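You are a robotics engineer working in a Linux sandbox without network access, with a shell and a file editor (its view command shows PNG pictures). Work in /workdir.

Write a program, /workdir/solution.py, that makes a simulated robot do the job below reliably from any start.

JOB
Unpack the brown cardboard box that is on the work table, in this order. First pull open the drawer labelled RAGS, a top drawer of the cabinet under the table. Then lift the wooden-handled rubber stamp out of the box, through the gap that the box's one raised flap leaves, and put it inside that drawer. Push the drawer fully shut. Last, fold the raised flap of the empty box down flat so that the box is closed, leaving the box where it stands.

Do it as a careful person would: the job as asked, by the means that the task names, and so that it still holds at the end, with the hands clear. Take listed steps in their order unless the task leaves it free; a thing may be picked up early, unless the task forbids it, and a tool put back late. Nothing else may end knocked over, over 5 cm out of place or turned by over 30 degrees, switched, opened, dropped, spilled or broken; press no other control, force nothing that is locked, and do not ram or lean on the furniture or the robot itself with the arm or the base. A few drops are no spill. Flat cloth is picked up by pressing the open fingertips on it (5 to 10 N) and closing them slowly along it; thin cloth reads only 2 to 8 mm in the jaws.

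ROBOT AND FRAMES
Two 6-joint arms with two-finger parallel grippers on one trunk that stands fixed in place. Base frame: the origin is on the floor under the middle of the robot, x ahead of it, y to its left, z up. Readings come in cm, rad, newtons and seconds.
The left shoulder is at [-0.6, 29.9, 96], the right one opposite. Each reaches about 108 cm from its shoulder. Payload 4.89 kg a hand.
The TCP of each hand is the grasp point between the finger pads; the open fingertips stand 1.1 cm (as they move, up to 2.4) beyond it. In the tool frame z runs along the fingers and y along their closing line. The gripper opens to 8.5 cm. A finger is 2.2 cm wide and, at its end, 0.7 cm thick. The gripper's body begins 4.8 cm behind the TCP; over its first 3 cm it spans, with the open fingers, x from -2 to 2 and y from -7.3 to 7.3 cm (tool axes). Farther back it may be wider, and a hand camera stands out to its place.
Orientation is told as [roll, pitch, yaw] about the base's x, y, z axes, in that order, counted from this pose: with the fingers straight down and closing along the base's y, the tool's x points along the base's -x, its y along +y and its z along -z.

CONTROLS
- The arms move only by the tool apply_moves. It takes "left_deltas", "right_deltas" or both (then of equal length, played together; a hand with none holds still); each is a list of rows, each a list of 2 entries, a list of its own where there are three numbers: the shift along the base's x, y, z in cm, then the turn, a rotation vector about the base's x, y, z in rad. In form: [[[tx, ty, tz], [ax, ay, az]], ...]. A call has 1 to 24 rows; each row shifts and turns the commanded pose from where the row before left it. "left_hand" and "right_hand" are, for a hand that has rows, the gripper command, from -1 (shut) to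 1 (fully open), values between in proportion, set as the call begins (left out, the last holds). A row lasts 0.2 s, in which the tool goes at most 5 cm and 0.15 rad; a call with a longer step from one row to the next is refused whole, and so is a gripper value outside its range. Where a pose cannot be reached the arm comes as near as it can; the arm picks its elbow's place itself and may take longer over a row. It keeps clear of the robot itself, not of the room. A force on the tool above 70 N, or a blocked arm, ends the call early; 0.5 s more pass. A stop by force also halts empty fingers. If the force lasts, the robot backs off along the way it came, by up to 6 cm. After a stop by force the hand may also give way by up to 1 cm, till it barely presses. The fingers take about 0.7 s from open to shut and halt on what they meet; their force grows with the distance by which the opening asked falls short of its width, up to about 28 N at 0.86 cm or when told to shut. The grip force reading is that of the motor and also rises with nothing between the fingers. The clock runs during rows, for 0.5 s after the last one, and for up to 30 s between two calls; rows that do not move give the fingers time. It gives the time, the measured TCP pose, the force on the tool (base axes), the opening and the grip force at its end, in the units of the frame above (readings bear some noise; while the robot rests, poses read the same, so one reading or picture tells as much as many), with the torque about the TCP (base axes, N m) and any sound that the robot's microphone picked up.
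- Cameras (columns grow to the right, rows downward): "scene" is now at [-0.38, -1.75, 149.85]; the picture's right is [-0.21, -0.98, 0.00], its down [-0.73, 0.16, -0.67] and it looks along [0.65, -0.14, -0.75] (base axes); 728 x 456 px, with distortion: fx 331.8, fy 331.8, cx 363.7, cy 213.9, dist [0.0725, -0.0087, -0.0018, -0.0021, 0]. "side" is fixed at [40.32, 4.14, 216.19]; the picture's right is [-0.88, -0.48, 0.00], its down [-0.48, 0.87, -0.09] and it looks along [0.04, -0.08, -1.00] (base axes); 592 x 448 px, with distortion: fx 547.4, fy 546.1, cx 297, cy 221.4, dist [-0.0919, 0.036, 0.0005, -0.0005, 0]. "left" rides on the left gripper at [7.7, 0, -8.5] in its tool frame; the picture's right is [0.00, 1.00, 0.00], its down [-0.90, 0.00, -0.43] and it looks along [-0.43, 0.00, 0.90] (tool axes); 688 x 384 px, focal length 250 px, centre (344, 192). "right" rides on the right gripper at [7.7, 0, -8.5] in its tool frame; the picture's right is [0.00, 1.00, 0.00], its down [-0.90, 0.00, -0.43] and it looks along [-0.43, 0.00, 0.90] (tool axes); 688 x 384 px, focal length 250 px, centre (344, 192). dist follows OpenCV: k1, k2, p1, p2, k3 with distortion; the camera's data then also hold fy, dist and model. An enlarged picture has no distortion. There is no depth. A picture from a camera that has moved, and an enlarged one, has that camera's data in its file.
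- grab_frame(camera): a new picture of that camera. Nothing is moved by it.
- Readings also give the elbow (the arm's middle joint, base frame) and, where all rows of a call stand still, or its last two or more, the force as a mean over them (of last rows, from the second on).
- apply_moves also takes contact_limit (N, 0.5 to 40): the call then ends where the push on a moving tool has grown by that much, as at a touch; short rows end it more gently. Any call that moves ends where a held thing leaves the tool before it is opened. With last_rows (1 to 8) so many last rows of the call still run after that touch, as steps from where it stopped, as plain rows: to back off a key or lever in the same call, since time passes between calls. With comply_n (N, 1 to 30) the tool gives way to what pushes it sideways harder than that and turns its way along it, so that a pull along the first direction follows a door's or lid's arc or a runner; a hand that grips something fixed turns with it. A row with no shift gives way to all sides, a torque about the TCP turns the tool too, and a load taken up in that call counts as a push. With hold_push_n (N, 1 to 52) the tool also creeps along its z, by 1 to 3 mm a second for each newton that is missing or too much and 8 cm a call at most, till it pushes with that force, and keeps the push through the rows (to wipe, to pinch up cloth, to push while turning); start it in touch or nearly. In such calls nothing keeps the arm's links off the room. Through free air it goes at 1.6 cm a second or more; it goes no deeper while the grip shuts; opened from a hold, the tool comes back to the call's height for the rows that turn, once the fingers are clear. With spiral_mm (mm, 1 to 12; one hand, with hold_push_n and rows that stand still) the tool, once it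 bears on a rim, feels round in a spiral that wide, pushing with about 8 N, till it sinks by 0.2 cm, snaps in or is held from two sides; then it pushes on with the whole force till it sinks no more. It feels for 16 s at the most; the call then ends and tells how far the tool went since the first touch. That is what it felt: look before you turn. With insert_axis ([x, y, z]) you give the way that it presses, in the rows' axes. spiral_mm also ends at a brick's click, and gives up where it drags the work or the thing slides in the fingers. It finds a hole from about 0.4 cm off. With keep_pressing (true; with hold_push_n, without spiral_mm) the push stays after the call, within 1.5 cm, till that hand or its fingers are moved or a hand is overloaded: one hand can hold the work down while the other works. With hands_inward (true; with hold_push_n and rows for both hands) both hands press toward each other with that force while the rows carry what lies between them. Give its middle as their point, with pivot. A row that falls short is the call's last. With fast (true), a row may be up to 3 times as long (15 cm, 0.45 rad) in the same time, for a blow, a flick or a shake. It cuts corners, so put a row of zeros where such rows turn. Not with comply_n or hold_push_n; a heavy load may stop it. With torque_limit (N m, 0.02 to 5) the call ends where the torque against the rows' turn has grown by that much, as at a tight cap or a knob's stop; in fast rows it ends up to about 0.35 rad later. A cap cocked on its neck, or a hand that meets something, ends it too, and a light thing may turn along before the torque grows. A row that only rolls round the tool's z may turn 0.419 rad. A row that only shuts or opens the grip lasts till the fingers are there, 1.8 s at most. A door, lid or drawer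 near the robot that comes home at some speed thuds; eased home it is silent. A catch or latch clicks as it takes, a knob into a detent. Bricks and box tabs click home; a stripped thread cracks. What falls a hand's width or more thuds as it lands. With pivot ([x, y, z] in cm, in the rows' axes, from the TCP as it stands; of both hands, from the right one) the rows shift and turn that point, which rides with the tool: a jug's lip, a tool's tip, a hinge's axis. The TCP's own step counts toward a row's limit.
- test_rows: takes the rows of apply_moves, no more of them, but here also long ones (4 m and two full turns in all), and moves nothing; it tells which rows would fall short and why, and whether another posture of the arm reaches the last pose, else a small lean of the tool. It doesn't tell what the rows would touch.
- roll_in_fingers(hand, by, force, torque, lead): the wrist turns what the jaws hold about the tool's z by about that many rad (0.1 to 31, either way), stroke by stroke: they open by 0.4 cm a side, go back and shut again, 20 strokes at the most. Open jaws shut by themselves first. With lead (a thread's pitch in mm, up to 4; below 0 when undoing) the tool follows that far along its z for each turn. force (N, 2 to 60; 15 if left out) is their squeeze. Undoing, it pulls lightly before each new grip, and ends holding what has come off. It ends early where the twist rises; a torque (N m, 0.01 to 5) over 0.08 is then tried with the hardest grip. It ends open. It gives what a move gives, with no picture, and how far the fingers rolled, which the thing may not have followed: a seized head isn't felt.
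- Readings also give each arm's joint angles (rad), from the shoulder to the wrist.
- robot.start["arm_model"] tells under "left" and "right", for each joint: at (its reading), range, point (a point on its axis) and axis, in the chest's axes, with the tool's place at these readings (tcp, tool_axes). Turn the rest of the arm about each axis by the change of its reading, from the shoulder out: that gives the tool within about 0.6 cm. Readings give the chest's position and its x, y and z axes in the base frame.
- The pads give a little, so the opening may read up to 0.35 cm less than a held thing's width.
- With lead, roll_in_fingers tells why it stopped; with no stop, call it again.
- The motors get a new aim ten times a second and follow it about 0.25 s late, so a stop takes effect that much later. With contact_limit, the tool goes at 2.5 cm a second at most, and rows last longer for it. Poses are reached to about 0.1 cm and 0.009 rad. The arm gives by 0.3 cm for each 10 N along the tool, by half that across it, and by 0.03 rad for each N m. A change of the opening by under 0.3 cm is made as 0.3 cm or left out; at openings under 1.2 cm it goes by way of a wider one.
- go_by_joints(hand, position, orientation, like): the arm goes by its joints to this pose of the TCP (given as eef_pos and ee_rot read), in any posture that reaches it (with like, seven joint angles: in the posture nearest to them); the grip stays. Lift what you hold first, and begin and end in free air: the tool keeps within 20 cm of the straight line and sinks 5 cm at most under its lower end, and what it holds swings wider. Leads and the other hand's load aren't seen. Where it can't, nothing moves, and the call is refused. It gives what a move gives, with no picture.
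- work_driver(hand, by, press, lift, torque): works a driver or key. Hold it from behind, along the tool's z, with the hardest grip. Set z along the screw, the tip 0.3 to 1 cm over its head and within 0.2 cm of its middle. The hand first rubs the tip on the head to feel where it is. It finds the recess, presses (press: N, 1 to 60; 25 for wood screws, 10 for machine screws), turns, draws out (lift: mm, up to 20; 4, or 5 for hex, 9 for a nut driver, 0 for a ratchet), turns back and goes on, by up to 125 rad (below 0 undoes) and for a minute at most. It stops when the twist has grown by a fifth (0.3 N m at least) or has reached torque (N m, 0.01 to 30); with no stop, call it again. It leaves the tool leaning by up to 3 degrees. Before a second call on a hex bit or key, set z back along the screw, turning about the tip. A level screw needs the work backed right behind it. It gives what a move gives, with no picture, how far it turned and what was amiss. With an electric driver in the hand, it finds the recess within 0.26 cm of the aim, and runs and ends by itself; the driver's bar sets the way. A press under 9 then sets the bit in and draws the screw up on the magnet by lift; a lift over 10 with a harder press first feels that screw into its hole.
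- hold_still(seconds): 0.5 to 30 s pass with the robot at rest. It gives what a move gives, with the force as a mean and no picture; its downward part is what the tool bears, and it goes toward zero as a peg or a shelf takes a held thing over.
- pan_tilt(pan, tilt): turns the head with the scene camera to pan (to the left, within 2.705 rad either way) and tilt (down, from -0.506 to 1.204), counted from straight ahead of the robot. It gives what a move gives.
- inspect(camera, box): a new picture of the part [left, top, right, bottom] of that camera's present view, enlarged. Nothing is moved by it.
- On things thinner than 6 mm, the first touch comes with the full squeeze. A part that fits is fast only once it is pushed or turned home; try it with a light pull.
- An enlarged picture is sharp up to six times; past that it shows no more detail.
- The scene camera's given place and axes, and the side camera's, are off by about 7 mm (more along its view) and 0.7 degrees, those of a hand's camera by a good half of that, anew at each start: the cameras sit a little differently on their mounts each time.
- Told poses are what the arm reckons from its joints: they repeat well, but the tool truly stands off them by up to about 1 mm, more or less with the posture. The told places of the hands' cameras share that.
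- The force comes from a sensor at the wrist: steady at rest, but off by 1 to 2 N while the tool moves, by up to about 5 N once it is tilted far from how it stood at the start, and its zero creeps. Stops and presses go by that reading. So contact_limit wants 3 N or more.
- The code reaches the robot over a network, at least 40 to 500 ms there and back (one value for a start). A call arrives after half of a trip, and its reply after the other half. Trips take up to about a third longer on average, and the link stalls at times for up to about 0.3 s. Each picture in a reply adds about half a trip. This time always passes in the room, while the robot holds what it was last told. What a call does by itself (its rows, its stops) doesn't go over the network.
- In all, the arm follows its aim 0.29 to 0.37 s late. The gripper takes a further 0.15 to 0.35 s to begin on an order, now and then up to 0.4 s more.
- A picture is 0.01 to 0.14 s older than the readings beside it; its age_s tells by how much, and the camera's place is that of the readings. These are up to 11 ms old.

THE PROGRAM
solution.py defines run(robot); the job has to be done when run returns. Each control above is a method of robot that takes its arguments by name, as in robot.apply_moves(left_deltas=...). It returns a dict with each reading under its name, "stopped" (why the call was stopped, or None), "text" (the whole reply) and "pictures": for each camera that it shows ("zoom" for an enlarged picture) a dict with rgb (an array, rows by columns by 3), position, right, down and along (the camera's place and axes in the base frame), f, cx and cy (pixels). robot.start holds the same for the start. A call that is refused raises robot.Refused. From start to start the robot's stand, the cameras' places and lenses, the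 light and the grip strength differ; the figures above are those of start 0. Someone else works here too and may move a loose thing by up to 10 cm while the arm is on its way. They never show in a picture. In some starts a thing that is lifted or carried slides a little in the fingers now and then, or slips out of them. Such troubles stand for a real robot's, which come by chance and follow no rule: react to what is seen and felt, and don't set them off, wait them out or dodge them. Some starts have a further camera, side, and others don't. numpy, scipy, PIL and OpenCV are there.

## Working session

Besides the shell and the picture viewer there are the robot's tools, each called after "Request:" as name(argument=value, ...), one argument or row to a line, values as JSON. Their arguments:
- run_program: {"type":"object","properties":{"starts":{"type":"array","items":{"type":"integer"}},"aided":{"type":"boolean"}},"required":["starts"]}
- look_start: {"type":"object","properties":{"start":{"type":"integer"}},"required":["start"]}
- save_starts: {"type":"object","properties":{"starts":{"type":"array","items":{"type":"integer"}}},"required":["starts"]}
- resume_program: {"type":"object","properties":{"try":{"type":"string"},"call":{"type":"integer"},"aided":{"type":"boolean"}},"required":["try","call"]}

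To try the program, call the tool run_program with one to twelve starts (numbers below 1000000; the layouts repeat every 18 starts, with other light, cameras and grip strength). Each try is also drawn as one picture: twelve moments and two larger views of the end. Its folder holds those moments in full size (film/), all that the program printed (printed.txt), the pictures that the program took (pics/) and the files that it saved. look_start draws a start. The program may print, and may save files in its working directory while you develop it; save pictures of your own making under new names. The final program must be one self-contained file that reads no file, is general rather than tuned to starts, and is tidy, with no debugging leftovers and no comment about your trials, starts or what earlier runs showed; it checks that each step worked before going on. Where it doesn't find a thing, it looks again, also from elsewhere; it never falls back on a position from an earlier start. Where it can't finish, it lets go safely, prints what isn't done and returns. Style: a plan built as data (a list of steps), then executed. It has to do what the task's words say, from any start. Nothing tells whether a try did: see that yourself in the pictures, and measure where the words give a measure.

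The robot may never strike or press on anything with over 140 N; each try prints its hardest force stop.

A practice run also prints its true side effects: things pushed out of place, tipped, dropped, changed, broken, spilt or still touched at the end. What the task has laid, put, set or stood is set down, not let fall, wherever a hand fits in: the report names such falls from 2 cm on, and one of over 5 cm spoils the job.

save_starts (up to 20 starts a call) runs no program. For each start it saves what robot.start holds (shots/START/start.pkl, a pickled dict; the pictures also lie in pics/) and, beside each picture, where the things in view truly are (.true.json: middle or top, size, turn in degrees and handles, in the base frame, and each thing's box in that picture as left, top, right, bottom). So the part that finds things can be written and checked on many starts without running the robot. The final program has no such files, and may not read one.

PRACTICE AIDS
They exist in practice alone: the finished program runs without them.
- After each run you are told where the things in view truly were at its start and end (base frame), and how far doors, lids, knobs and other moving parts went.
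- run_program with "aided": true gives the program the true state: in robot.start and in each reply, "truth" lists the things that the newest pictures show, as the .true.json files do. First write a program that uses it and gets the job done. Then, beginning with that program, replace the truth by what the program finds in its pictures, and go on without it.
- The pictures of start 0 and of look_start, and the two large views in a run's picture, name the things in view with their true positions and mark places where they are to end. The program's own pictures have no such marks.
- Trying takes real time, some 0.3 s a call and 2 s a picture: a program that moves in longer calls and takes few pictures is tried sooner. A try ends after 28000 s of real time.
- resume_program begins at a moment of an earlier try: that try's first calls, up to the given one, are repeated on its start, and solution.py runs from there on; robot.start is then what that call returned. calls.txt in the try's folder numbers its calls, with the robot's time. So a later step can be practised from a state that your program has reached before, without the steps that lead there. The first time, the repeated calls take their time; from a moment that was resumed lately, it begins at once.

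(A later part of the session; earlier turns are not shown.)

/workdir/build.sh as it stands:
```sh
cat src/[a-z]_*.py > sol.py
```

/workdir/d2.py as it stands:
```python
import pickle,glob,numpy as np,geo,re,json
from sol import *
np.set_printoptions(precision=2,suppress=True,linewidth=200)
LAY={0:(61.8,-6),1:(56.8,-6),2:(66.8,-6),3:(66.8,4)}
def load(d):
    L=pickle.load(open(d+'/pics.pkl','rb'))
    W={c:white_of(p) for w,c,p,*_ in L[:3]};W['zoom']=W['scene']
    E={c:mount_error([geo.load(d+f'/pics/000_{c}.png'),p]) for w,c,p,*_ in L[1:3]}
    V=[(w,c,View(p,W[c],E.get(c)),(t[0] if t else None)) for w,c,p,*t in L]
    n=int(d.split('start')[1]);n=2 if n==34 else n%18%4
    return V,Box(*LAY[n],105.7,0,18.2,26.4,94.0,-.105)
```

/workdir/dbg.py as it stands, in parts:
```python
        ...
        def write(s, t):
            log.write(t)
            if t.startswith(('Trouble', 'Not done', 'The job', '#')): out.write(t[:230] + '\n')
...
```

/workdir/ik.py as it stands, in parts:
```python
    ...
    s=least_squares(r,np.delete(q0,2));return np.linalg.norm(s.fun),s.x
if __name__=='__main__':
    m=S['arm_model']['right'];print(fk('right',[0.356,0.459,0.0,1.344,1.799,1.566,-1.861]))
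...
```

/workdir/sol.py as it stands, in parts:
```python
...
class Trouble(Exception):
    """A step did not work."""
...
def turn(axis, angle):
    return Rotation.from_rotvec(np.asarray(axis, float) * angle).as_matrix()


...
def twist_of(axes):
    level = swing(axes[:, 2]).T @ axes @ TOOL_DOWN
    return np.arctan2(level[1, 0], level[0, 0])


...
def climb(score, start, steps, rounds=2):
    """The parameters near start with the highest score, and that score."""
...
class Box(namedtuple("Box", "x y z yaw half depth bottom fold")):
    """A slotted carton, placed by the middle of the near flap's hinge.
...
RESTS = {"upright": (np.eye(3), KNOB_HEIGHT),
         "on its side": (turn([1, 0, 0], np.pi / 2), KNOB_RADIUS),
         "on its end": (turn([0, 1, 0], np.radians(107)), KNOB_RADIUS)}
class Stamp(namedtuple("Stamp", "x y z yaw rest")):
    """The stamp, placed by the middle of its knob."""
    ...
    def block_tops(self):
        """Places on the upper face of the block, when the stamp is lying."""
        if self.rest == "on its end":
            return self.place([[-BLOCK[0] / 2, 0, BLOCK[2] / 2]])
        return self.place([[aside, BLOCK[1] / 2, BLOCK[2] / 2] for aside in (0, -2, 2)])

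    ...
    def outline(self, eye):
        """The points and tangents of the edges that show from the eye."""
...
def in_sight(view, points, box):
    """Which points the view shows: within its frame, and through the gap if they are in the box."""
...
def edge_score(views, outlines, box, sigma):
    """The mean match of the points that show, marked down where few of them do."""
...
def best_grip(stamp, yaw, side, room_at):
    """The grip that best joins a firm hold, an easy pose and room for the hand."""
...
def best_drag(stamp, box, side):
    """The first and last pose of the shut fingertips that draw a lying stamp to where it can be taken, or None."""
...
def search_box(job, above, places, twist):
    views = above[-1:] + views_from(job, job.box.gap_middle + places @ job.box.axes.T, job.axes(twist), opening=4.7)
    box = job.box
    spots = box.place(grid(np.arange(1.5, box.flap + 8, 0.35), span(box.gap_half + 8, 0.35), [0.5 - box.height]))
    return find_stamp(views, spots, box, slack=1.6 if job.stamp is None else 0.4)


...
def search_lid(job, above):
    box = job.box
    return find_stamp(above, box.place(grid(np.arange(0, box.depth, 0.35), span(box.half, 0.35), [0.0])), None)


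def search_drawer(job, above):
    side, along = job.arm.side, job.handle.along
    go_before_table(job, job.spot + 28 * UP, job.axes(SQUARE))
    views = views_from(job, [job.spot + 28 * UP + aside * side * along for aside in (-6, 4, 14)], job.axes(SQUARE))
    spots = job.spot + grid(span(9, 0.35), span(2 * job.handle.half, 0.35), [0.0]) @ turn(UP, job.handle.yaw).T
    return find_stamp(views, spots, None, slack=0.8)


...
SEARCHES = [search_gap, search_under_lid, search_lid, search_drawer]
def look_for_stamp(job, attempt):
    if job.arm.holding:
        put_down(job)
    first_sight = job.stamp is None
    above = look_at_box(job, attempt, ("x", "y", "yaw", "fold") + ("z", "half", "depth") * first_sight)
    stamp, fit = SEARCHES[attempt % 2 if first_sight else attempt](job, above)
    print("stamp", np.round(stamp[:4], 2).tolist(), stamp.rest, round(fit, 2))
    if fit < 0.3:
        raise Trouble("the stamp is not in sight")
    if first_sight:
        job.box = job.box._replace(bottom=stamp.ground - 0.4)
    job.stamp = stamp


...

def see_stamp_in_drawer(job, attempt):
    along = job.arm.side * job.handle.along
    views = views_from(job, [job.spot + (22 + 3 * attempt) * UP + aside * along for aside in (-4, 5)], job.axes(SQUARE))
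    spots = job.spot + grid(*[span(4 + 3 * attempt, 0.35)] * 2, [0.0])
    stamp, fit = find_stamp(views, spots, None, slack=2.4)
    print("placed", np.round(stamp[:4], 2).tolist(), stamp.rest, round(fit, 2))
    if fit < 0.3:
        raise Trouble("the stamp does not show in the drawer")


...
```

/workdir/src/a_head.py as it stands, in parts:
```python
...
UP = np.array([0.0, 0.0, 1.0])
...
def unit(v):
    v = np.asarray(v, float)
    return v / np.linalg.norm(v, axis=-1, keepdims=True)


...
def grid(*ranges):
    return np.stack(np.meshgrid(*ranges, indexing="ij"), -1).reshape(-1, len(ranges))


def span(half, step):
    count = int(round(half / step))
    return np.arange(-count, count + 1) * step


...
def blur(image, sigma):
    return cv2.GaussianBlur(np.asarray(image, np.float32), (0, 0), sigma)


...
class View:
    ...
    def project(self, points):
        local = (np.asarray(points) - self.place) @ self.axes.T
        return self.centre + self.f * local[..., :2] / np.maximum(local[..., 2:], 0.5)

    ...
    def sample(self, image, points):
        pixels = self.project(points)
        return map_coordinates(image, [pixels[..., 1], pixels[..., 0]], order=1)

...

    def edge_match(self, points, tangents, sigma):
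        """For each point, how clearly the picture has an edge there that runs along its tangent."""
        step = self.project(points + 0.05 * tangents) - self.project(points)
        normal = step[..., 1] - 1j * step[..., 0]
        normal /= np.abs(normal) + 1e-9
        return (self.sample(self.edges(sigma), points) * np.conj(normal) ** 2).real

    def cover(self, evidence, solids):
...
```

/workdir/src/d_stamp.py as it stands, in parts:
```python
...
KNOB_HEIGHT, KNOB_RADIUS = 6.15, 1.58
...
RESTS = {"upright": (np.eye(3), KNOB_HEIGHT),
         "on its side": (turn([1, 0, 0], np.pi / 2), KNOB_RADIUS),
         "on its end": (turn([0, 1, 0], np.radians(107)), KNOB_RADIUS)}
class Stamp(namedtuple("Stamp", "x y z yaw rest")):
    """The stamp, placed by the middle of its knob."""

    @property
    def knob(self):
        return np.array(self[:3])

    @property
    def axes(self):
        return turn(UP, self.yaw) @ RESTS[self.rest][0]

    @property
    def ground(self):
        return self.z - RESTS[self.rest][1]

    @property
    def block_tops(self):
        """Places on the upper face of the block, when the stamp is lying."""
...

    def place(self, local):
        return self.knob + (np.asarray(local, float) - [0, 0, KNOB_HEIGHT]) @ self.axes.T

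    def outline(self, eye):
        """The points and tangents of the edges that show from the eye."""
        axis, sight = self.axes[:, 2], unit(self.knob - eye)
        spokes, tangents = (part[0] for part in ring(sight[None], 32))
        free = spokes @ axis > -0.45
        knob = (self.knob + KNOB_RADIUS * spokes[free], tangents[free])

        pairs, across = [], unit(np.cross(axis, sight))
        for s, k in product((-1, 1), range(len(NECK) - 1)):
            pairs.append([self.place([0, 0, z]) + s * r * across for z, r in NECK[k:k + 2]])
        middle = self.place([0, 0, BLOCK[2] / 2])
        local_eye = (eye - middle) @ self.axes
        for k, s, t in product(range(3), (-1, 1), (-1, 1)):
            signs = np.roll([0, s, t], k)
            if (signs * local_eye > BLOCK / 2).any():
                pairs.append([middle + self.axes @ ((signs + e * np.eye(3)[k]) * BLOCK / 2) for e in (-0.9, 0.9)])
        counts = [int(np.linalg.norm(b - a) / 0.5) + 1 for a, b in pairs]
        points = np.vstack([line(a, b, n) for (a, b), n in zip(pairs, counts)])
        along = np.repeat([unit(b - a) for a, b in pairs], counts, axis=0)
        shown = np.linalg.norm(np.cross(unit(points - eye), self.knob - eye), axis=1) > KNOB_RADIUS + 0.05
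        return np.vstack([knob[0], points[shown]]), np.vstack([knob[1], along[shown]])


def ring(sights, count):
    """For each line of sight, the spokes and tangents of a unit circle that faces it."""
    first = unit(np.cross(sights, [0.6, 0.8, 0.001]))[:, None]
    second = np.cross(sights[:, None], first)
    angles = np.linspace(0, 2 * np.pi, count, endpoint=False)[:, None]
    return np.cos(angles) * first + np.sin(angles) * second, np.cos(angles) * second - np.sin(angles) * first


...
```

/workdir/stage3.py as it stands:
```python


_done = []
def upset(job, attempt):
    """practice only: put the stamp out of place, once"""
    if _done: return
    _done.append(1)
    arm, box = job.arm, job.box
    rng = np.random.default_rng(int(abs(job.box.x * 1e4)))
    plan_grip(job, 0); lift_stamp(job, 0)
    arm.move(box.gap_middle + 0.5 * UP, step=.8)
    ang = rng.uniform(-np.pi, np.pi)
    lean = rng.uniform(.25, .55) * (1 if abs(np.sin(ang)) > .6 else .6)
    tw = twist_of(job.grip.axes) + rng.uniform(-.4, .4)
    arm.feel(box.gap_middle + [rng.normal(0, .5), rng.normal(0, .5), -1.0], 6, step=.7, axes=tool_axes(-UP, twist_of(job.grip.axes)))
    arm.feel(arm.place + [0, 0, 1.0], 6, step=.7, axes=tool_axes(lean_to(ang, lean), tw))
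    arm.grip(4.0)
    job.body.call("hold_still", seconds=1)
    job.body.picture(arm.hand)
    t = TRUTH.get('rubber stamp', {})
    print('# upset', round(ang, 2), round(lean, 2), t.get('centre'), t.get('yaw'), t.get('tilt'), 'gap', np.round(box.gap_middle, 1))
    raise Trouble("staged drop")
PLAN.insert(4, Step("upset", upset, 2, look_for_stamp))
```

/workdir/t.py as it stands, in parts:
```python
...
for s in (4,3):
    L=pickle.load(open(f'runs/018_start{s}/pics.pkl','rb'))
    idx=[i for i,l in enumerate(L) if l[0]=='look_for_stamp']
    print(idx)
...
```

View /tmp/a.png

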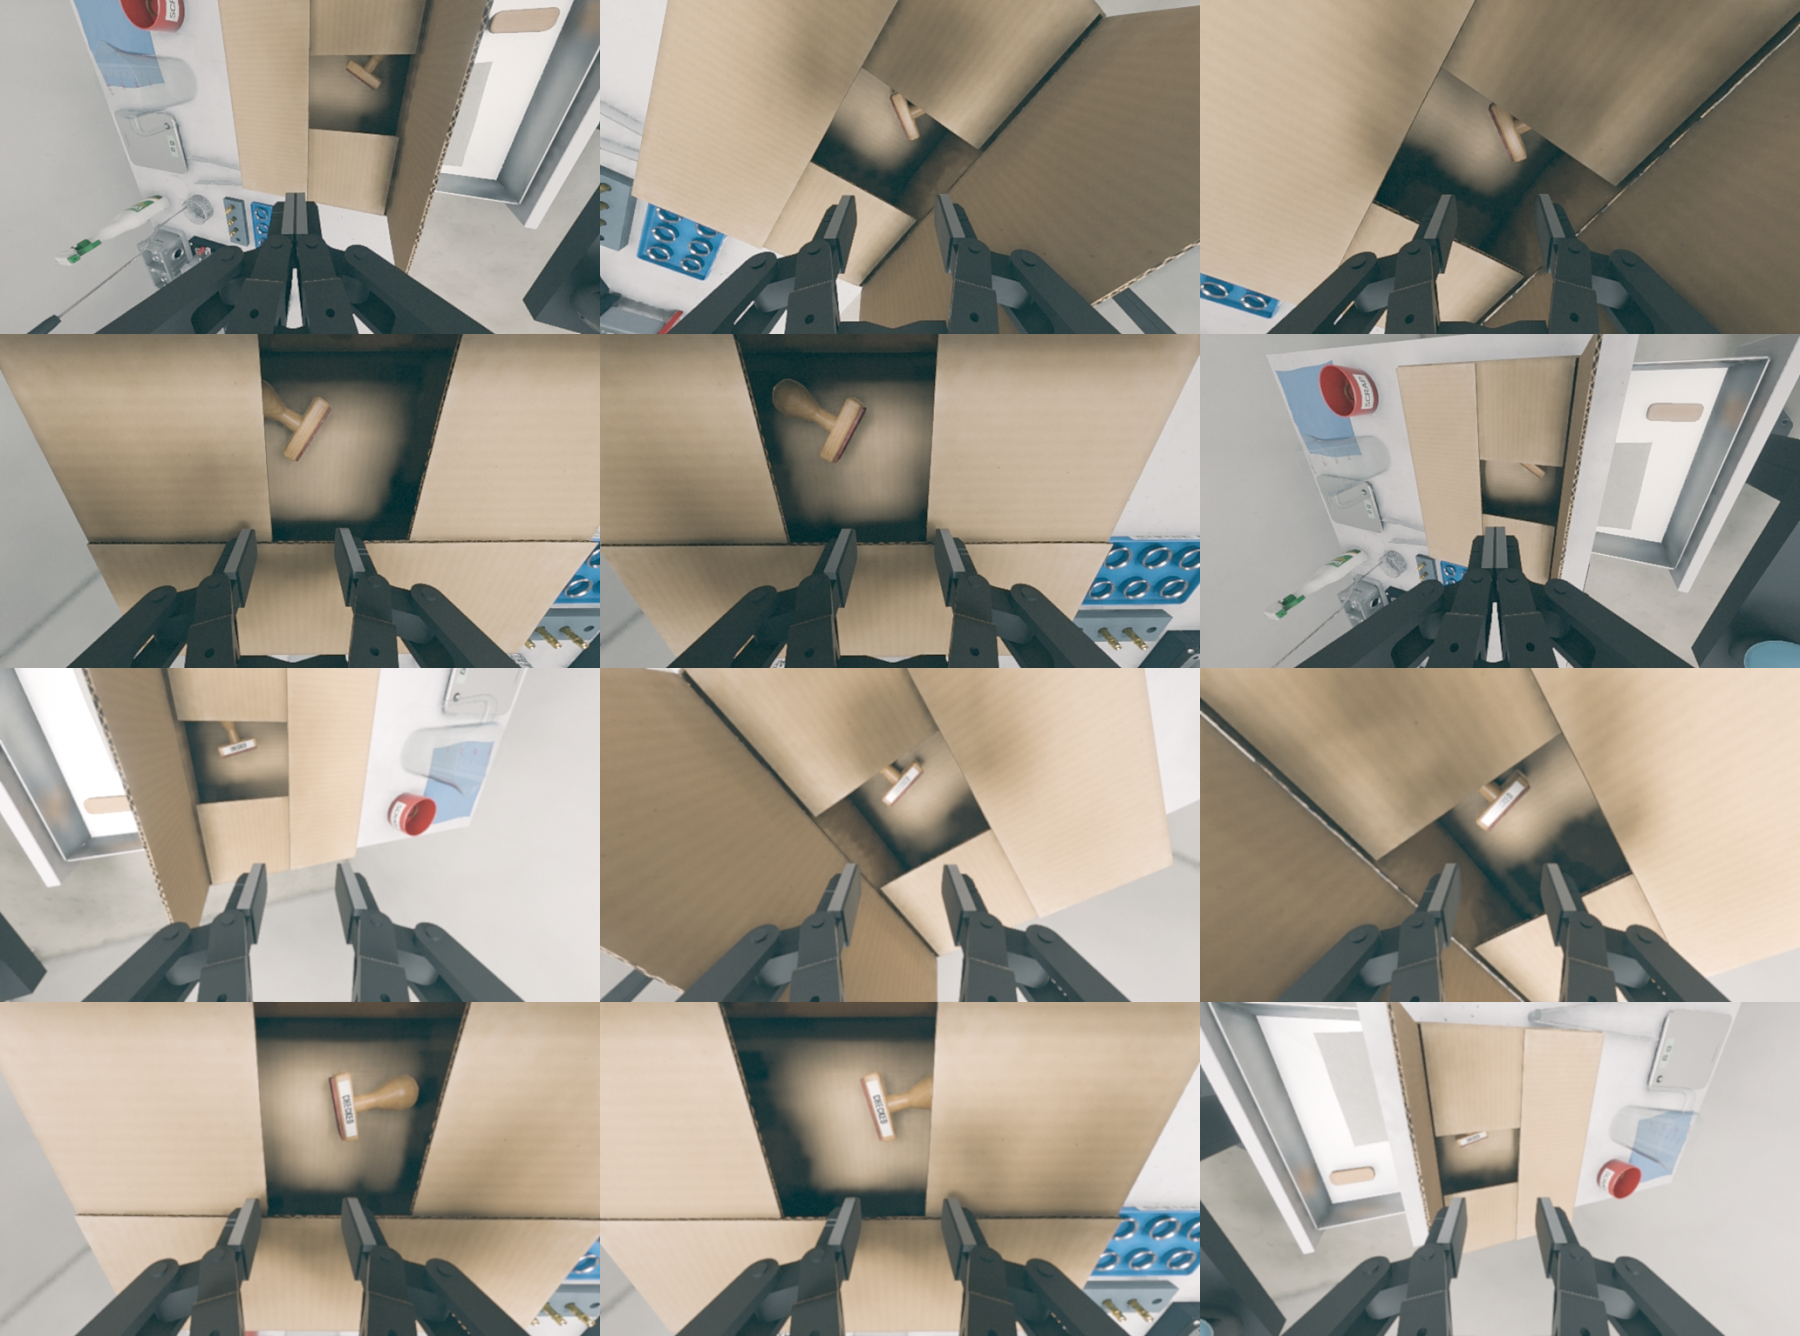

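```bash
cd /workdir && cat > t_s2.py <<'EOF'
from d2 import *
import time,sys
def true_stamp(t):
    t=t['rubber stamp'];k=np.array(t['handles'][0]);c=np.array(t['centre'])
    if t['tilt']<20: return Stamp(*k,np.radians(t['yaw']),'upright')
    d=k-c
    return Stamp(*k,np.arctan2(d[1],d[0])+np.pi/2,'on its side')
def groups(d):
    """the look_for_stamp calls of a run: (views, box, true stamp, printed line)"""
    V,_=load(d);out=[];cur=[];box=None
    for l in open(d+'/log.txt'):
        if l.startswith('   pic'):
            i=int(l.split()[1])
            if V[i][0] in('look_for_stamp','see_stamp_in_drawer') or V[i][0].startswith('look'): cur.append(i)
        if l.startswith('box'): box=Box(*json.loads(l[4:l.index(']')+1]))
        if l.startswith(('stamp','placed')):
            out.append(([V[i][2] for i in cur],box,true_stamp(V[cur[-1]][3]) if V[cur[-1]][3] else None,l.strip()));cur=[]
    return out
if __name__=='__main__':
  for s in (4,3,0,2):
    G=groups(f'runs/018_start{s}')
    for views,box,T,l in G[:4]:
        if len(views)<4: continue
        vs=views[1:]
        sc=lambda st,sg:edge_score(vs,[st.outline(v.place) for v in vs],box,sg)
        b,f=climb(lambda p:sc(Stamp(*p,T.rest),1),T[:4],[.2,.2,.3,.06])
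        st=Stamp(*b,T.rest)
        per=[(round(float(edge_score([v],[st.outline(v.place)],box,1)),2),int(in_sight(v,st.outline(v.place)[0],box).sum())) for v in views]
        print(s,l,'| true',np.round(T[:4],2),T.rest,round(f,2),np.round(b-T[:4],2),per)
EOF
python t_s2.py
```

```text
4 stamp [69.06, -5.96, 100.62, 3.09] upright 0.43 | true [ 69.   -6.  100.7   0. ] upright 0.43 [ 0.06  0.04 -0.09 -0.05] [(0.33, 77), (0.29, 80), (0.37, 87), (0.38, 87)]
4 stamp [66.54, -8.02, 96.06, 2.93] on its side 0.27 | true [ 65.8  -12.7   96.2   -0.59] on its side 0.44 [ 0.13 -0.03 -0.43  0.01] [(0.17, 20), (0.32, 64), (0.32, 47), (0.28, 33)]
4 stamp [80.69, -11.38, 95.8, 1.98] on its end 0.2 | true [ 65.8  -12.7   96.2   -0.59] on its side 0.4 [-0.06 -0.02 -0.09  0.02] [(0.12, 22), (0.24, 64), (0.36, 71), (0.34, 100)]
3 stamp [74.05, 4.08, 100.48, 0.07] upright 0.42 | true [ 74.    4.  100.7   0. ] upright 0.42 [ 0.02  0.06 -0.27  0.07] [(0.31, 84), (0.3, 90), (0.36, 87), (0.35, 87)]
3 stamp [76.16, 8.76, 100.15, 0.37] upright 0.29 | true [73.2  10.5  96.2   3.37] on its side 0.37 [-0.12 -0.05 -1.18  0.03] [(0.17, 37), (0.35, 66), (0.26, 72), (0.24, 67)]
3 stamp [86.04, 3.57, 95.24, 4.04] on its end 0.2 | true [73.2  10.5  96.2   3.37] on its side 0.41 [ 0.03  0.08 -1.3  -0.  ] [(0.19, 35), (0.35, 66), (0.38, 100), (0.23, 81)]
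0 stamp [69.02, -5.88, 100.47, 3.09] upright 0.45 | true [ 69.   -6.  100.7   0. ] upright 0.45 [ 0.02  0.12 -0.23 -0.05] [(0.33, 70), (0.32, 89), (0.37, 87), (0.4, 89)]
0 stamp [66.97, -0.65, 96.64, 0.87] on its end 0.25 | true [69.4   1.6  96.2   3.09] on its side 0.47 [ 0.13  0.15 -0.47 -0.01] [(0.36, 99), (0.37, 81), (0.38, 100), (0.38, 83)]
0 stamp [80.06, -10.91, 96.89, 3.2] on its end 0.22 | true [69.4   1.6  96.2   3.09] on its side 0.44 [-0.    0.04 -0.32 -0.01] [(0.35, 99), (0.38, 82), (0.36, 100), (0.3, 56)]
2 stamp [74.08, -5.95, 100.71, 3.07] upright 0.43 | true [ 74.   -6.  100.7   0. ] upright 0.43 [ 0.06  0.09 -0.11 -0.04] [(0.34, 75), (0.28, 80), (0.38, 87), (0.37, 87)]
2 stamp [74.65, -4.66, 100.58, 3.27] upright 0.44 | true [ 74.6   -4.8  100.7    0.16] upright 0.44 [ 0.05  0.15 -0.13 -0.03] [(0.31, 89), (0.32, 90), (0.37, 78), (0.4, 80)]
2 stamp [70.05, -10.55, 96.42, 1.24] on its end 0.26 | true [ 70.9  -13.6   96.2    0.09] on its side 0.36 [ 0.31  0.   -1.15  0.07] [(0.1, 12), (0.32, 61), (0.19, 55), (0.25, 34)]
2 stamp [85.48, -10.97, 96.15, 4.54] on its end 0.22 | true [ 70.9  -13.6   96.2    0.09] on its side 0.4 [ 0.3  -0.04 -0.91  0.05] [(0.13, 13), (0.32, 61), (0.3, 42), (0.32, 90)]
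```

```bash
cd /workdir && grep -h "^placed" runs/017*/log.txt runs/018*/log.txt | cut -c1-80; python - <<'EOF'
import re
s=open('src/d_stamp.py').read()
a=s.index('def ring(sights')
s=s[:a]+'''def stamp_scorer(views, window, sigma):
    """Scores a stamp, at many shifts, by the edges that the views show through the window (None: all round)."""
    maps = []
    for view in views:
        shown = np.full(view.grey.shape, window is None, np.float32)
        if window is not None:
            cv2.fillConvexPoly(shown, cv2.convexHull(np.round(view.project(window)).astype(np.int32)), 1)
        shown[int(view.limits[1]):] = 0
        edges = view.edges(0.5) * shown
        maps.append(blur(np.dstack([edges.real, edges.imag, shown]), sigma))

    def score(stamp, shifts):
        total, count = 0.0, 40.0
        for view, image in zip(views, maps):
            points, tangents = stamp.outline(view.place)
            wanted = view.edge_along(points, tangents)
            pixels = view.project((points + shifts[:, None]).astype(np.float32)).astype(np.float32)
            found = cv2.remap(image, pixels, None, cv2.INTER_LINEAR)
            total = total + found[..., 0] @ wanted.real + found[..., 1] @ wanted.imag
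            count = count + found[..., 2].sum(1)
        best = np.argmax(total / count)
        return Stamp(*(stamp.knob + shifts[best]), *stamp[3:]), (total / count)[best]
    return score


def find_stamp(views, middle, reach, slack, window=None):
    """The likeliest stamp on the ground within reach (x, y) of the middle, whose height is known within slack.

    Also gives its score.
    """
    def ranked(score, stamps, shifts):
        return sorted((score(stamp, shifts) for stamp in stamps), key=lambda fit: -fit[1])

    def sharpened(stamp):
        shifts = grid(span(0.6, 0.1), span(0.6, 0.1), span(min(slack, 0.8), 0.2))
        return ranked(fine, [stamp._replace(yaw=stamp.yaw + more) for more in span(0.16, 0.04)], shifts)[0]

    coarse, fine = stamp_scorer(views, window, 2.5), stamp_scorer(views, window, 1.0)
    stamps = [Stamp(*(middle + height * UP), yaw, rest) for rest, (_, height) in RESTS.items()
              for yaw in np.arange(0, np.pi if rest == "upright" else 2 * np.pi, np.pi / 12)]
    guesses = ranked(coarse, stamps, grid(span(reach[0], 0.5), span(reach[1], 0.5), span(slack, 1.0)))
    return max((sharpened(stamp) for stamp, _ in guesses[:8]), key=lambda fit: fit[1])


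'''
s=s.replace('''        spokes, tangents = (part[0] for part in ring(sight[None], 32))
        free = spokes @ axis > -0.45
        knob = (self.knob + KNOB_RADIUS * spokes[free], tangents[free])

        pairs, across = [], unit(np.cross(axis, sight))
''','''        across = unit(np.cross(axis, sight))
        angles = np.linspace(0, 2 * np.pi, 32, endpoint=False)[:, None]
        spokes = np.cos(angles) * across + np.sin(angles) * np.cross(sight, across)
        spokes = spokes[spokes @ axis > -0.45]
        knob = (self.knob + KNOB_RADIUS * spokes, np.cross(sight, spokes))

        pairs = []
''')
open('src/d_stamp.py','w').write(s)
s=open('src/a_head.py').read()
s=s.replace('''    def edge_match(self, points, tangents, sigma):
        """For each point, how clearly the picture has an edge there that runs along its tangent."""
        step = self.project(points + 0.05 * tangents) - self.project(points)
        normal = step[..., 1] - 1j * step[..., 0]
        normal /= np.abs(normal) + 1e-9
        return (self.sample(self.edges(sigma), points) * np.conj(normal) ** 2).real
''','''    def edge_along(self, points, tangents):
        """What edges gives for clear edges that run through these points along these tangents."""
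        step = self.project(points + 0.05 * tangents) - self.project(points)
        normal = step[..., 1] - 1j * step[..., 0]
        return (normal / (np.abs(normal) + 1e-9)) ** 2

    def edge_match(self, points, tangents, sigma):
        return (self.sample(self.edges(sigma), points) * np.conj(self.edge_along(points, tangents))).real
''')
open('src/a_head.py','w').write(s)
s=open('src/c_box.py').read()
s=s.replace('''    def place(self, local):
        return self.hinge''','''    @property
    def gap_corners(self):
        """The corners of the gap, a little within its rim."""
        return self.gap_middle + grid(*np.outer([self.flap / 2 - 0.4, self.gap_half - 0.4], [-1, 1]), [0.0]) @ self.axes.T

    def place(self, local):
        return self.hinge''',1)
open('src/c_box.py','w').write(s)
EOF
sh build.sh; cat > t_s3.py <<'EOF'
from t_s2 import *
for s in (4,3,0,2):
    G=groups(f'runs/018_start{s}')
    for n,(views,box,T,l) in enumerate(G[:6]):
        t0=time.time()
        if len(views)==4: st,f=find_stamp(views[1:],box.place([box.flap/2+3,0,.4-box.height]),(9,13),1.6 if n==0 else .2,box.gap_corners);k='box'
        elif len(views)==2: st,f=find_stamp(views,box.place([box.flap,0,0]),(box.flap,box.half),.2);k='lid'
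        else: st,f=find_stamp(views[2:],np.array([box.x-18.3,box.y+1.5,75.7]),(9,18),.8);k='drawer'
        print(s,k,np.round(st[:4],2),st.rest,round(f,2),'| err',np.round(np.array(st[:4])-T[:4],2),T.rest,round(time.time()-t0,1))
EOF
python t_s3.py
```

```text
placed [48.63, 3.66, 81.46, -0.0] upright 0.52
placed [43.29, -4.66, 81.37, 3.18] upright 0.48
placed [38.55, -4.63, 81.53, 3.14] upright 0.51
placed [48.54, -5.36, 81.47, 3.15] upright 0.5
placed [37.74, -4.84, 81.44, 3.23] upright 0.49
placed [38.45, -4.6, 81.53, 3.65] upright 0.5
4 box [ 69.03  -5.96 100.6    0.  ] upright 0.41 | err [ 0.03  0.04 -0.1   0.  ] upright 13.5
4 box [ 65.81 -12.63  95.85   5.68] on its side 0.42 | err [ 0.01  0.07 -0.35  6.27] on its side 3.0
4 box [ 65.77 -12.74  96.05   5.72] on its side 0.39 | err [-0.03 -0.04 -0.15  6.31] on its side 3.3
4 lid [ 63.53 -13.2  107.27   1.65] on its end 0.24 | err [-2.27 -0.5  11.07  2.24] on its side 3.6
4 drawer [ 40.05 -17.06  79.08   0.04] on its end 0.3 | err [-25.75  -4.36 -17.12   0.63] on its side 11.2
3 box [ 74.03   4.08 100.4    0.08] upright 0.4 | err [ 0.03  0.08 -0.3   0.08] upright 13.1
3 box [73.11 10.54 95.71  3.4 ] on its side 0.35 | err [-0.09  0.04 -0.49  0.04] on its side 3.2
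3 box [73.21 10.48 95.71  3.36] on its side 0.39 | err [ 0.01 -0.02 -0.49 -0.  ] on its side 3.0
3 lid [ 71.67   7.52 111.27   0.08] upright 0.23 | err [-1.53 -2.98 15.07 -3.29] on its side 3.7
3 drawer [39.43 -8.16 77.48  4.71] on its end 0.24 | err [-33.77 -18.66 -18.72   1.35] on its side 10.7
0 box [ 69.03  -5.93 100.58  -0.04] upright 0.43 | err [ 0.03  0.07 -0.12 -0.04] upright 11.7
0 box [69.61  1.71 95.9   3.06] on its side 0.46 | err [ 0.21  0.11 -0.3  -0.03] on its side 2.5
0 box [69.31  1.64 96.1   3.1 ] on its side 0.44 | err [-0.09  0.04 -0.1   0.01] on its side 2.5
0 lid [ 68.38  -7.9  107.06   1.57] on its side 0.26 | err [-1.02 -9.5  10.86 -1.52] on its side 3.4
0 drawer [ 40.1  -16.98  78.88   0.04] on its end 0.33 | err [-29.3  -18.58 -17.32  -3.05] on its side 10.3
0 box [69.63  1.74 95.9   3.06] on its side 0.45 | err [ 0.23  0.14 -0.3  -0.03] on its side 2.8
2 box [ 74.09  -5.97 100.71  -0.08] upright 0.4 | err [ 0.09  0.03  0.01 -0.08] upright 10.8
2 box [ 74.69  -4.69 100.71   0.14] upright 0.42 | err [ 0.09  0.11  0.01 -0.02] upright 2.5
2 box [ 71.06 -13.74  95.94   0.12] on its side 0.31 | err [ 0.16 -0.14 -0.26  0.03] on its side 2.5
2 box [ 71.06 -13.65  95.94   0.14] on its side 0.38 | err [ 0.16 -0.05 -0.26  0.05] on its side 2.3
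2 lid [ 74.21  -7.03 107.52   1.69] on its side 0.27 | err [ 3.31  6.57 11.32  1.6 ] on its side 2.7
2 drawer [ 44.86 -17.04  79.08   0.22] on its end 0.3 | err [-26.04  -3.44 -17.12   0.13] on its side 8.5
```

```bash
cd /workdir && python - <<'EOF'
s=open('src/d_stamp.py').read()
s=s.replace('''    """The likeliest stamp on the ground within reach (x, y) of the middle, whose height is known within slack.

    Also gives its score.
    """''','''    """The stamp on the ground within reach (x, y) of the middle, whose height is known within slack."""''')
s=s.replace('''    guesses = ranked(coarse, stamps, grid(span(reach[0], 0.5), span(reach[1], 0.5), span(slack, 1.0)))
    return max((sharpened(stamp) for stamp, _ in guesses[:8]), key=lambda fit: fit[1])
''','''    guesses = ranked(coarse, stamps, grid(span(reach[0], 0.5), span(reach[1], 0.5), span(slack - 0.4, 1.0)))
    stamp, fit = max((sharpened(stamp) for stamp, _ in guesses[:8]), key=lambda fit: fit[1])
    print("stamp", np.round(stamp[:4], 2).tolist(), stamp.rest, round(fit, 2))
    if fit < (0.38 if window is None else 0.31):
        raise Trouble("the stamp is not in sight")
    return stamp
''')
open('src/d_stamp.py','w').write(s)
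s=open('src/g_steps.py').read()
s=s.replace('''    spots = box.place(grid(np.arange(1.5, box.flap + 8, 0.35), span(box.gap_half + 8, 0.35), [0.5 - box.height]))
    return find_stamp(views, spots, box, slack=1.6 if job.stamp is None else 0.4)
''','''    floor = box.place([box.flap / 2 + 3, 0, 0.5 - box.height])
    return find_stamp(views, floor, (box.flap / 2 + 3, box.gap_half + 8), 0.2 if job.stamp else 1.6, box.gap_corners)
''')
s=s.replace('''    return find_stamp(above, box.place(grid(np.arange(0, box.depth, 0.35), span(box.half, 0.35), [0.0])), None)
''','''    return find_stamp(above, box.place([box.flap, 0, 0]), (box.flap, box.half), 0.4)
''')
s=s.replace('''    spots = job.spot + grid(span(9, 0.35), span(2 * job.handle.half, 0.35), [0.0]) @ turn(UP, job.handle.yaw).T
    return find_stamp(views, spots, None, slack=0.8)
''','''    return find_stamp(views, job.spot, (9, 2 * job.handle.half), 0.8)
''')
s=s.replace('''    stamp, fit = SEARCHES[attempt % 2 if first_sight else attempt](job, above)
    print("stamp", np.round(stamp[:4], 2).tolist(), stamp.rest, round(fit, 2))
    if fit < 0.3:
        raise Trouble("the stamp is not in sight")
    if first_sight:
        job.box = job.box._replace(bottom=stamp.ground - 0.4)
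    job.stamp = stamp
''','''    job.stamp = SEARCHES[attempt % 2 if first_sight else attempt](job, above)
    if first_sight:
        job.box = job.box._replace(bottom=job.stamp.ground - 0.4)
''')
s=s.replace('''    spots = job.spot + grid(*[span(4 + 3 * attempt, 0.35)] * 2, [0.0])
    stamp, fit = find_stamp(views, spots, None, slack=2.4)
    print("placed", np.round(stamp[:4], 2).tolist(), stamp.rest, round(fit, 2))
    if fit < 0.3:
        raise Trouble("the stamp does not show in the drawer")
''','''    find_stamp(views, job.spot, (4 + 3 * attempt,) * 2, 2.4)
''')
open('src/g_steps.py','w').write(s)
EOF
sh build.sh; cat > t_g2.py <<'EOF'
from sol import *
np.set_printoptions(precision=2,suppress=True,linewidth=200)
cases=[(61.8,-6,65.8,-12.7,-.59,-1),(66.8,4,73.2,10.5,3.37,1),(61.8,-6,69.4,1.6,3.09,-1),(66.8,-6,70.9,-13.6,.09,-1),(66.8,-6,73.9,1.6,3.09,-1),(56.8,-6,65.3,-14.8,.2,-1)]
for bx,by,x,y,yaw,side in cases:
    box=Box(bx,by,105.7,0,18.2,26.4,94.1,-.8);st=Stamp(x,y,96.2,yaw,'on its side')
    g=best_grip(st,0,side,partial(room_in_box,box,side))
    print('knob',st.knob-box.gap_middle,'block',st.block_tops[0]-box.gap_middle,'room',round(g.room,2))
    d=best_drag(st,box,side)
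    if d: print('   drag',*[ (p+2.4*a[:,2]-box.gap_middle,a[:,2],round(twist_of(a),2)) for p,a in d])
EOF
python t_g2.py
```

```text
knob [-2.6 -6.7 -9.5] block [ 0.33 -2.32 -7.9 ] room -0.06
   drag (array([ 0.33, -2.32, -7.9 ]), array([ 0.,  0., -1.]), np.float64(-1.57)) (array([ 2.93,  4.38, -7.9 ]), array([ 0.27,  0.23, -0.93]), np.float64(-1.57))
knob [-0.2  6.5 -9.5] block [ 0.99  1.36 -7.9 ] room -0.39
   drag (array([ 1.49,  1.36, -7.84]), array([ 0.12,  0.  , -0.99]), np.float64(1.57)) (array([ 1.69, -5.14, -7.84]), array([ 0.18, -0.31, -0.93]), np.float64(1.57))
knob [ 1.   7.6 -9.5] block [ 0.73  2.33 -7.9 ] room -1.28
   drag (array([ 1.23,  2.33, -7.84]), array([ 0.12,  0.  , -0.99]), np.float64(1.57)) (array([ 0.23, -5.27, -7.84]), array([ 0.06, -0.35, -0.93]), np.float64(1.57))
knob [-2.5 -7.6 -9.5] block [-2.97 -2.35 -7.9 ] room -0.88
   drag (array([-1.42, -1.52, -7.81]), array([-0.09,  0.08, -0.99]), np.float64(-1.57)) (array([ 1.08,  6.08, -7.81]), array([ 0.08,  0.46, -0.88]), np.float64(-1.57))
knob [ 0.5  7.6 -9.5] block [ 0.23  2.33 -7.9 ] room -1.28
   drag (array([ 0.23,  2.33, -7.9 ]), array([ 0.,  0., -1.]), np.float64(1.57)) (array([-0.27, -5.27, -7.9 ]), array([-0.06, -0.35, -0.93]), np.float64(1.57))
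knob [ 1.9 -8.8 -9.5] block [ 0.85 -3.63 -7.9 ] room -1.53
   drag (array([ 1.09, -4.58, -7.66]), array([ 0.04, -0.24, -0.97]), np.float64(-1.57)) (array([-0.81,  4.22, -7.66]), array([-0.04,  0.24, -0.97]), np.float64(-1.57))
```

```bash
cd /workdir && sed -i "s/print('# upset', round(ang, 2), round(lean, 2), t.get('centre'), t.get('yaw'), t.get('tilt'), 'gap', np.round(box.gap_middle, 1))/print(f\"# upset {t.get('centre')} {t.get('yaw')} {t.get('tilt')}\")/" stage3.py && cat sol.py stage3.py dbg.py > solution.py && python -c "import solution"; cat > lg.sh <<'EOF'
grep -E "^(stamp|grip|Trouble|drag|flap)|TRUE stamp" runs/$1/log.txt | sed "s/Trouble trying to/T/; s/'//g; s/   TRUE stamp/ TRUE/" | cut -c1-150 | uniq | tail -n +${2:-4} | head -${3:-30}
EOF
```

```text
(no output)
```

Request:
run_program(
  starts=[0,2,3,4],
  aided=true,
)

```text
start 0: the program ran to its end; ended at 301 s after 140 calls; force stops 0; side effects: none; picture: runs/019_start0/film.png
truly, at the start (base frame, cm): rag drawer middle [69.4, -4.5, 80.0], slid to 0.0 (shut 0.0, open 40.0); rubber stamp middle [69.0, -6.0, 98.5], turned 0.0 degrees; cardboard box front flap middle [61.1, -6.0, 112.2], turned to 6.0 degrees (shut -90.0, open 60.0); cardboard box right flap middle [75.0, -17.6, 105.2], turned to -90.0 degrees (shut -90.0, open 60.0); cardboard box left flap middle [75.0, 5.6, 105.2], turned to -90.0 degrees (shut -90.0, open 60.0)
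truly, at the end (base frame, cm): rag drawer middle [47.5, -4.5, 80.0], slid to 21.88 (shut 0.0, open 40.0); rubber stamp middle [66.5, -13.7, 96.2], turned -27.0 degrees; rag drawer top [57.1, -4.5, 75.7], turned 0.0 degrees; cardboard box front flap middle [57.3, -6.0, 110.4], turned to 44.1 degrees (shut -90.0, open 60.0)
truly, parts that move: rag drawer slides from 0 (shut) to 400 (open) mm: 0 at the start, 0 to 218.8 on the way, 218.8 at the end; cardboard box front flap turns from -90 (shut) to 60 (open) degrees: 6 at the start, 6 to 44.1 on the way, 44.1 at the end; cardboard box right flap turns from -90 (shut) to 60 (open) degrees: -90 at the start, -90 to -90 on the way, -90 at the end; cardboard box left flap turns from -90 (shut) to 60 (open) degrees: -90 at the start, -90 to -90 on the way, -90 at the end; cardboard box back flap turns from -90 (shut) to 60 (open) degrees: -90 at the start, -90 to -90 on the way, -90 at the end; card drawer slides from 0 (shut) to 400 (open) mm: 0 at the start, 0 to 0 on the way, 0 at the end
# upset [68.3, -2.5, 96.2] -17.0 89
Trouble trying to upset: staged drop
Trouble trying to get at the stamp: the flap was in the way
Trouble trying to get at the stamp: the hand had no room
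Trouble trying to get at the stamp: the hand had no room
Trouble trying to find the stamp: the stamp is not in sight
Trouble trying to get at the stamp: the stamp is out of the hand's reach
Trouble trying to find the stamp: the stamp is not in sight
Trouble trying to get at the stamp: the stamp is out of the hand's reach
Trouble trying to find the stamp: the stamp is not in sight
Trouble trying to get at the stamp: the stamp is out of the hand's reach
Not done:

start 2: the program ran to its end; ended at 319 s after 159 calls; force stops 0; side effects: none; picture: runs/019_start2/film.png
truly, at the start (base frame, cm): rag drawer middle [74.4, -4.5, 80.0], slid to 0.0 (shut 0.0, open 40.0); rubber stamp middle [74.0, -6.0, 98.5], turned 0.0 degrees; cardboard box front flap middle [66.1, -6.0, 112.2], turned to 6.0 degrees (shut -90.0, open 60.0)
truly, at the end (base frame, cm): rag drawer middle [52.5, -4.5, 80.0], slid to 21.89 (shut 0.0, open 40.0); rubber stamp middle [74.6, -7.1, 96.2], turned -11.0 degrees; rag drawer top [62.1, -4.5, 75.7], turned 0.0 degrees; cardboard box front flap middle [63.4, -5.7, 110.3], turned to 45.2 degrees (shut -90.0, open 60.0)
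truly, parts that move: rag drawer slides from 0 (shut) to 400 (open) mm: 0 at the start, 0 to 218.9 on the way, 218.9 at the end; cardboard box front flap turns from -90 (shut) to 60 (open) degrees: 6 at the start, 6 to 45.2 on the way, 45.2 at the end; cardboard box left flap turns from -90 (shut) to 60 (open) degrees: -90 at the start, -90 to -90 on the way, -90 at the end; cardboard box right flap turns from -90 (shut) to 60 (open) degrees: -90 at the start, -90 to -90 on the way, -90 at the end; cardboard box back flap turns from -90 (shut) to 60 (open) degrees: -90 at the start, -90 to -88.4 on the way, -88.8 at the end; card drawer slides from 0 (shut) to 400 (open) mm: 0 at the start, 0 to 0 on the way, 0 at the end
# upset [74.5, -0.9, 96.2] -10.0 89
Trouble trying to upset: staged drop
Trouble trying to get at the stamp: the flap was in the way
Trouble trying to get at the stamp: the hand had no room
Trouble trying to lift the stamp out of the box: the hand met something on its way to the stamp
Trouble trying to lift the stamp out of the box: the hand met something on its way to the stamp
Trouble trying to lift the stamp out of the box: the hand met something on its way to the stamp
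Trouble trying to lift the stamp out of the box: the hand met something on its way to the stamp
Trouble trying to lift the stamp out of the box: the hand met something on its way to the stamp
Trouble trying to lift the stamp out of the box: the hand met something on its way to the stamp
Not done:

start 3: the program ran to its end; ended at 394 s after 161 calls; force stops 0; side effects: none; picture: runs/019_start3/film.png
truly, at the start (base frame, cm): rag drawer middle [74.4, 5.5, 80.0], slid to 0.0 (shut 0.0, open 40.0); rubber stamp middle [74.0, 4.0, 98.5], turned 0.0 degrees; cardboard box front flap middle [66.1, 4.0, 112.2], turned to 6.0 degrees (shut -90.0, open 60.0)
truly, at the end (base frame, cm): rag drawer middle [74.4, 5.5, 80.0], slid to 0.0 (shut 0.0, open 40.0); rubber stamp middle [68.8, 2.0, 77.3], turned -39.0 degrees; cardboard box front flap middle [73.5, 4.0, 105.7], turned to -90.0 degrees (shut -90.0, open 60.0)
truly, parts that move: rag drawer slides from 0 (shut) to 400 (open) mm: 0 at the start, 0 to 219.1 on the way, 0 at the end; cardboard box front flap turns from -90 (shut) to 60 (open) degrees: 6 at the start, -90 to 45.4 on the way, -90 at the end; cardboard box left flap turns from -90 (shut) to 60 (open) degrees: -90 at the start, -90 to -90 on the way, -90 at the end; cardboard box right flap turns from -90 (shut) to 60 (open) degrees: -90 at the start, -90 to -90 on the way, -90 at the end; cardboard box back flap turns from -90 (shut) to 60 (open) degrees: -90 at the start, -90 to -89.5 on the way, -90 at the end; card drawer slides from 0 (shut) to 400 (open) mm: 0 at the start, 0 to 0 on the way, 0 at the end
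# upset [73.1, 9.2, 96.2] 23.0 89
Trouble trying to upset: staged drop
Trouble trying to get at the stamp: the flap was in the way
Trouble trying to get at the stamp: the hand had no room
Trouble trying to lift the stamp out of the box: the hand met something on its way to the stamp
Trouble trying to get at the stamp: the hand had no room
The job is done.

start 4: the program ran to its end; ended at 303 s after 152 calls; force stops 0; side effects: none; picture: runs/019_start4/film.png
truly, at the start (base frame, cm): rag drawer middle [69.4, -4.5, 80.0], slid to 0.0 (shut 0.0, open 40.0); rubber stamp middle [69.0, -6.0, 98.5], turned 0.0 degrees; cardboard box front flap middle [61.1, -6.0, 112.2], turned to 6.0 degrees (shut -90.0, open 60.0)
truly, at the end (base frame, cm): rag drawer middle [47.5, -4.5, 80.0], slid to 21.89 (shut 0.0, open 40.0); rubber stamp middle [66.9, -8.2, 96.2], turned -23.0 degrees; rag drawer top [57.1, -4.5, 75.7], turned 0.0 degrees; cardboard box front flap middle [56.2, -6.0, 109.0], turned to 60.0 degrees (shut -90.0, open 60.0)
truly, parts that move: rag drawer slides from 0 (shut) to 400 (open) mm: 0 at the start, 0 to 218.9 on the way, 218.9 at the end; cardboard box front flap turns from -90 (shut) to 60 (open) degrees: 6 at the start, 6 to 60 on the way, 60 at the end; cardboard box right flap turns from -90 (shut) to 60 (open) degrees: -90 at the start, -90 to -90 on the way, -90 at the end; cardboard box left flap turns from -90 (shut) to 60 (open) degrees: -90 at the start, -90 to -90 on the way, -90 at the end; cardboard box back flap turns from -90 (shut) to 60 (open) degrees: -90 at the start, -90 to -90 on the way, -90 at the end; card drawer slides from 0 (shut) to 400 (open) mm: 0 at the start, 0 to 0 on the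 way, 0 at the end
Trouble trying to upset: stopped in row 11 (right hand): the held thing left the tool; the commanded pose is now the measured one
Trouble trying to get at the stamp: the flap was in the way
Trouble trying to get at the stamp: the hand had no room
Trouble trying to lift the stamp out of the box: the hand met something on its way to the stamp
Trouble trying to lift the stamp out of the box: the hand met something on its way to the stamp
Trouble trying to lift the stamp out of the box: the hand met something on its way to the stamp
Trouble trying to lift the stamp out of the box: the hand met something on its way to the stamp
Trouble trying to lift the stamp out of the box: the hand met something on its way to the stamp
Trouble trying to lift the stamp out of the box: the hand met something on its way to the stamp
Not done:
```

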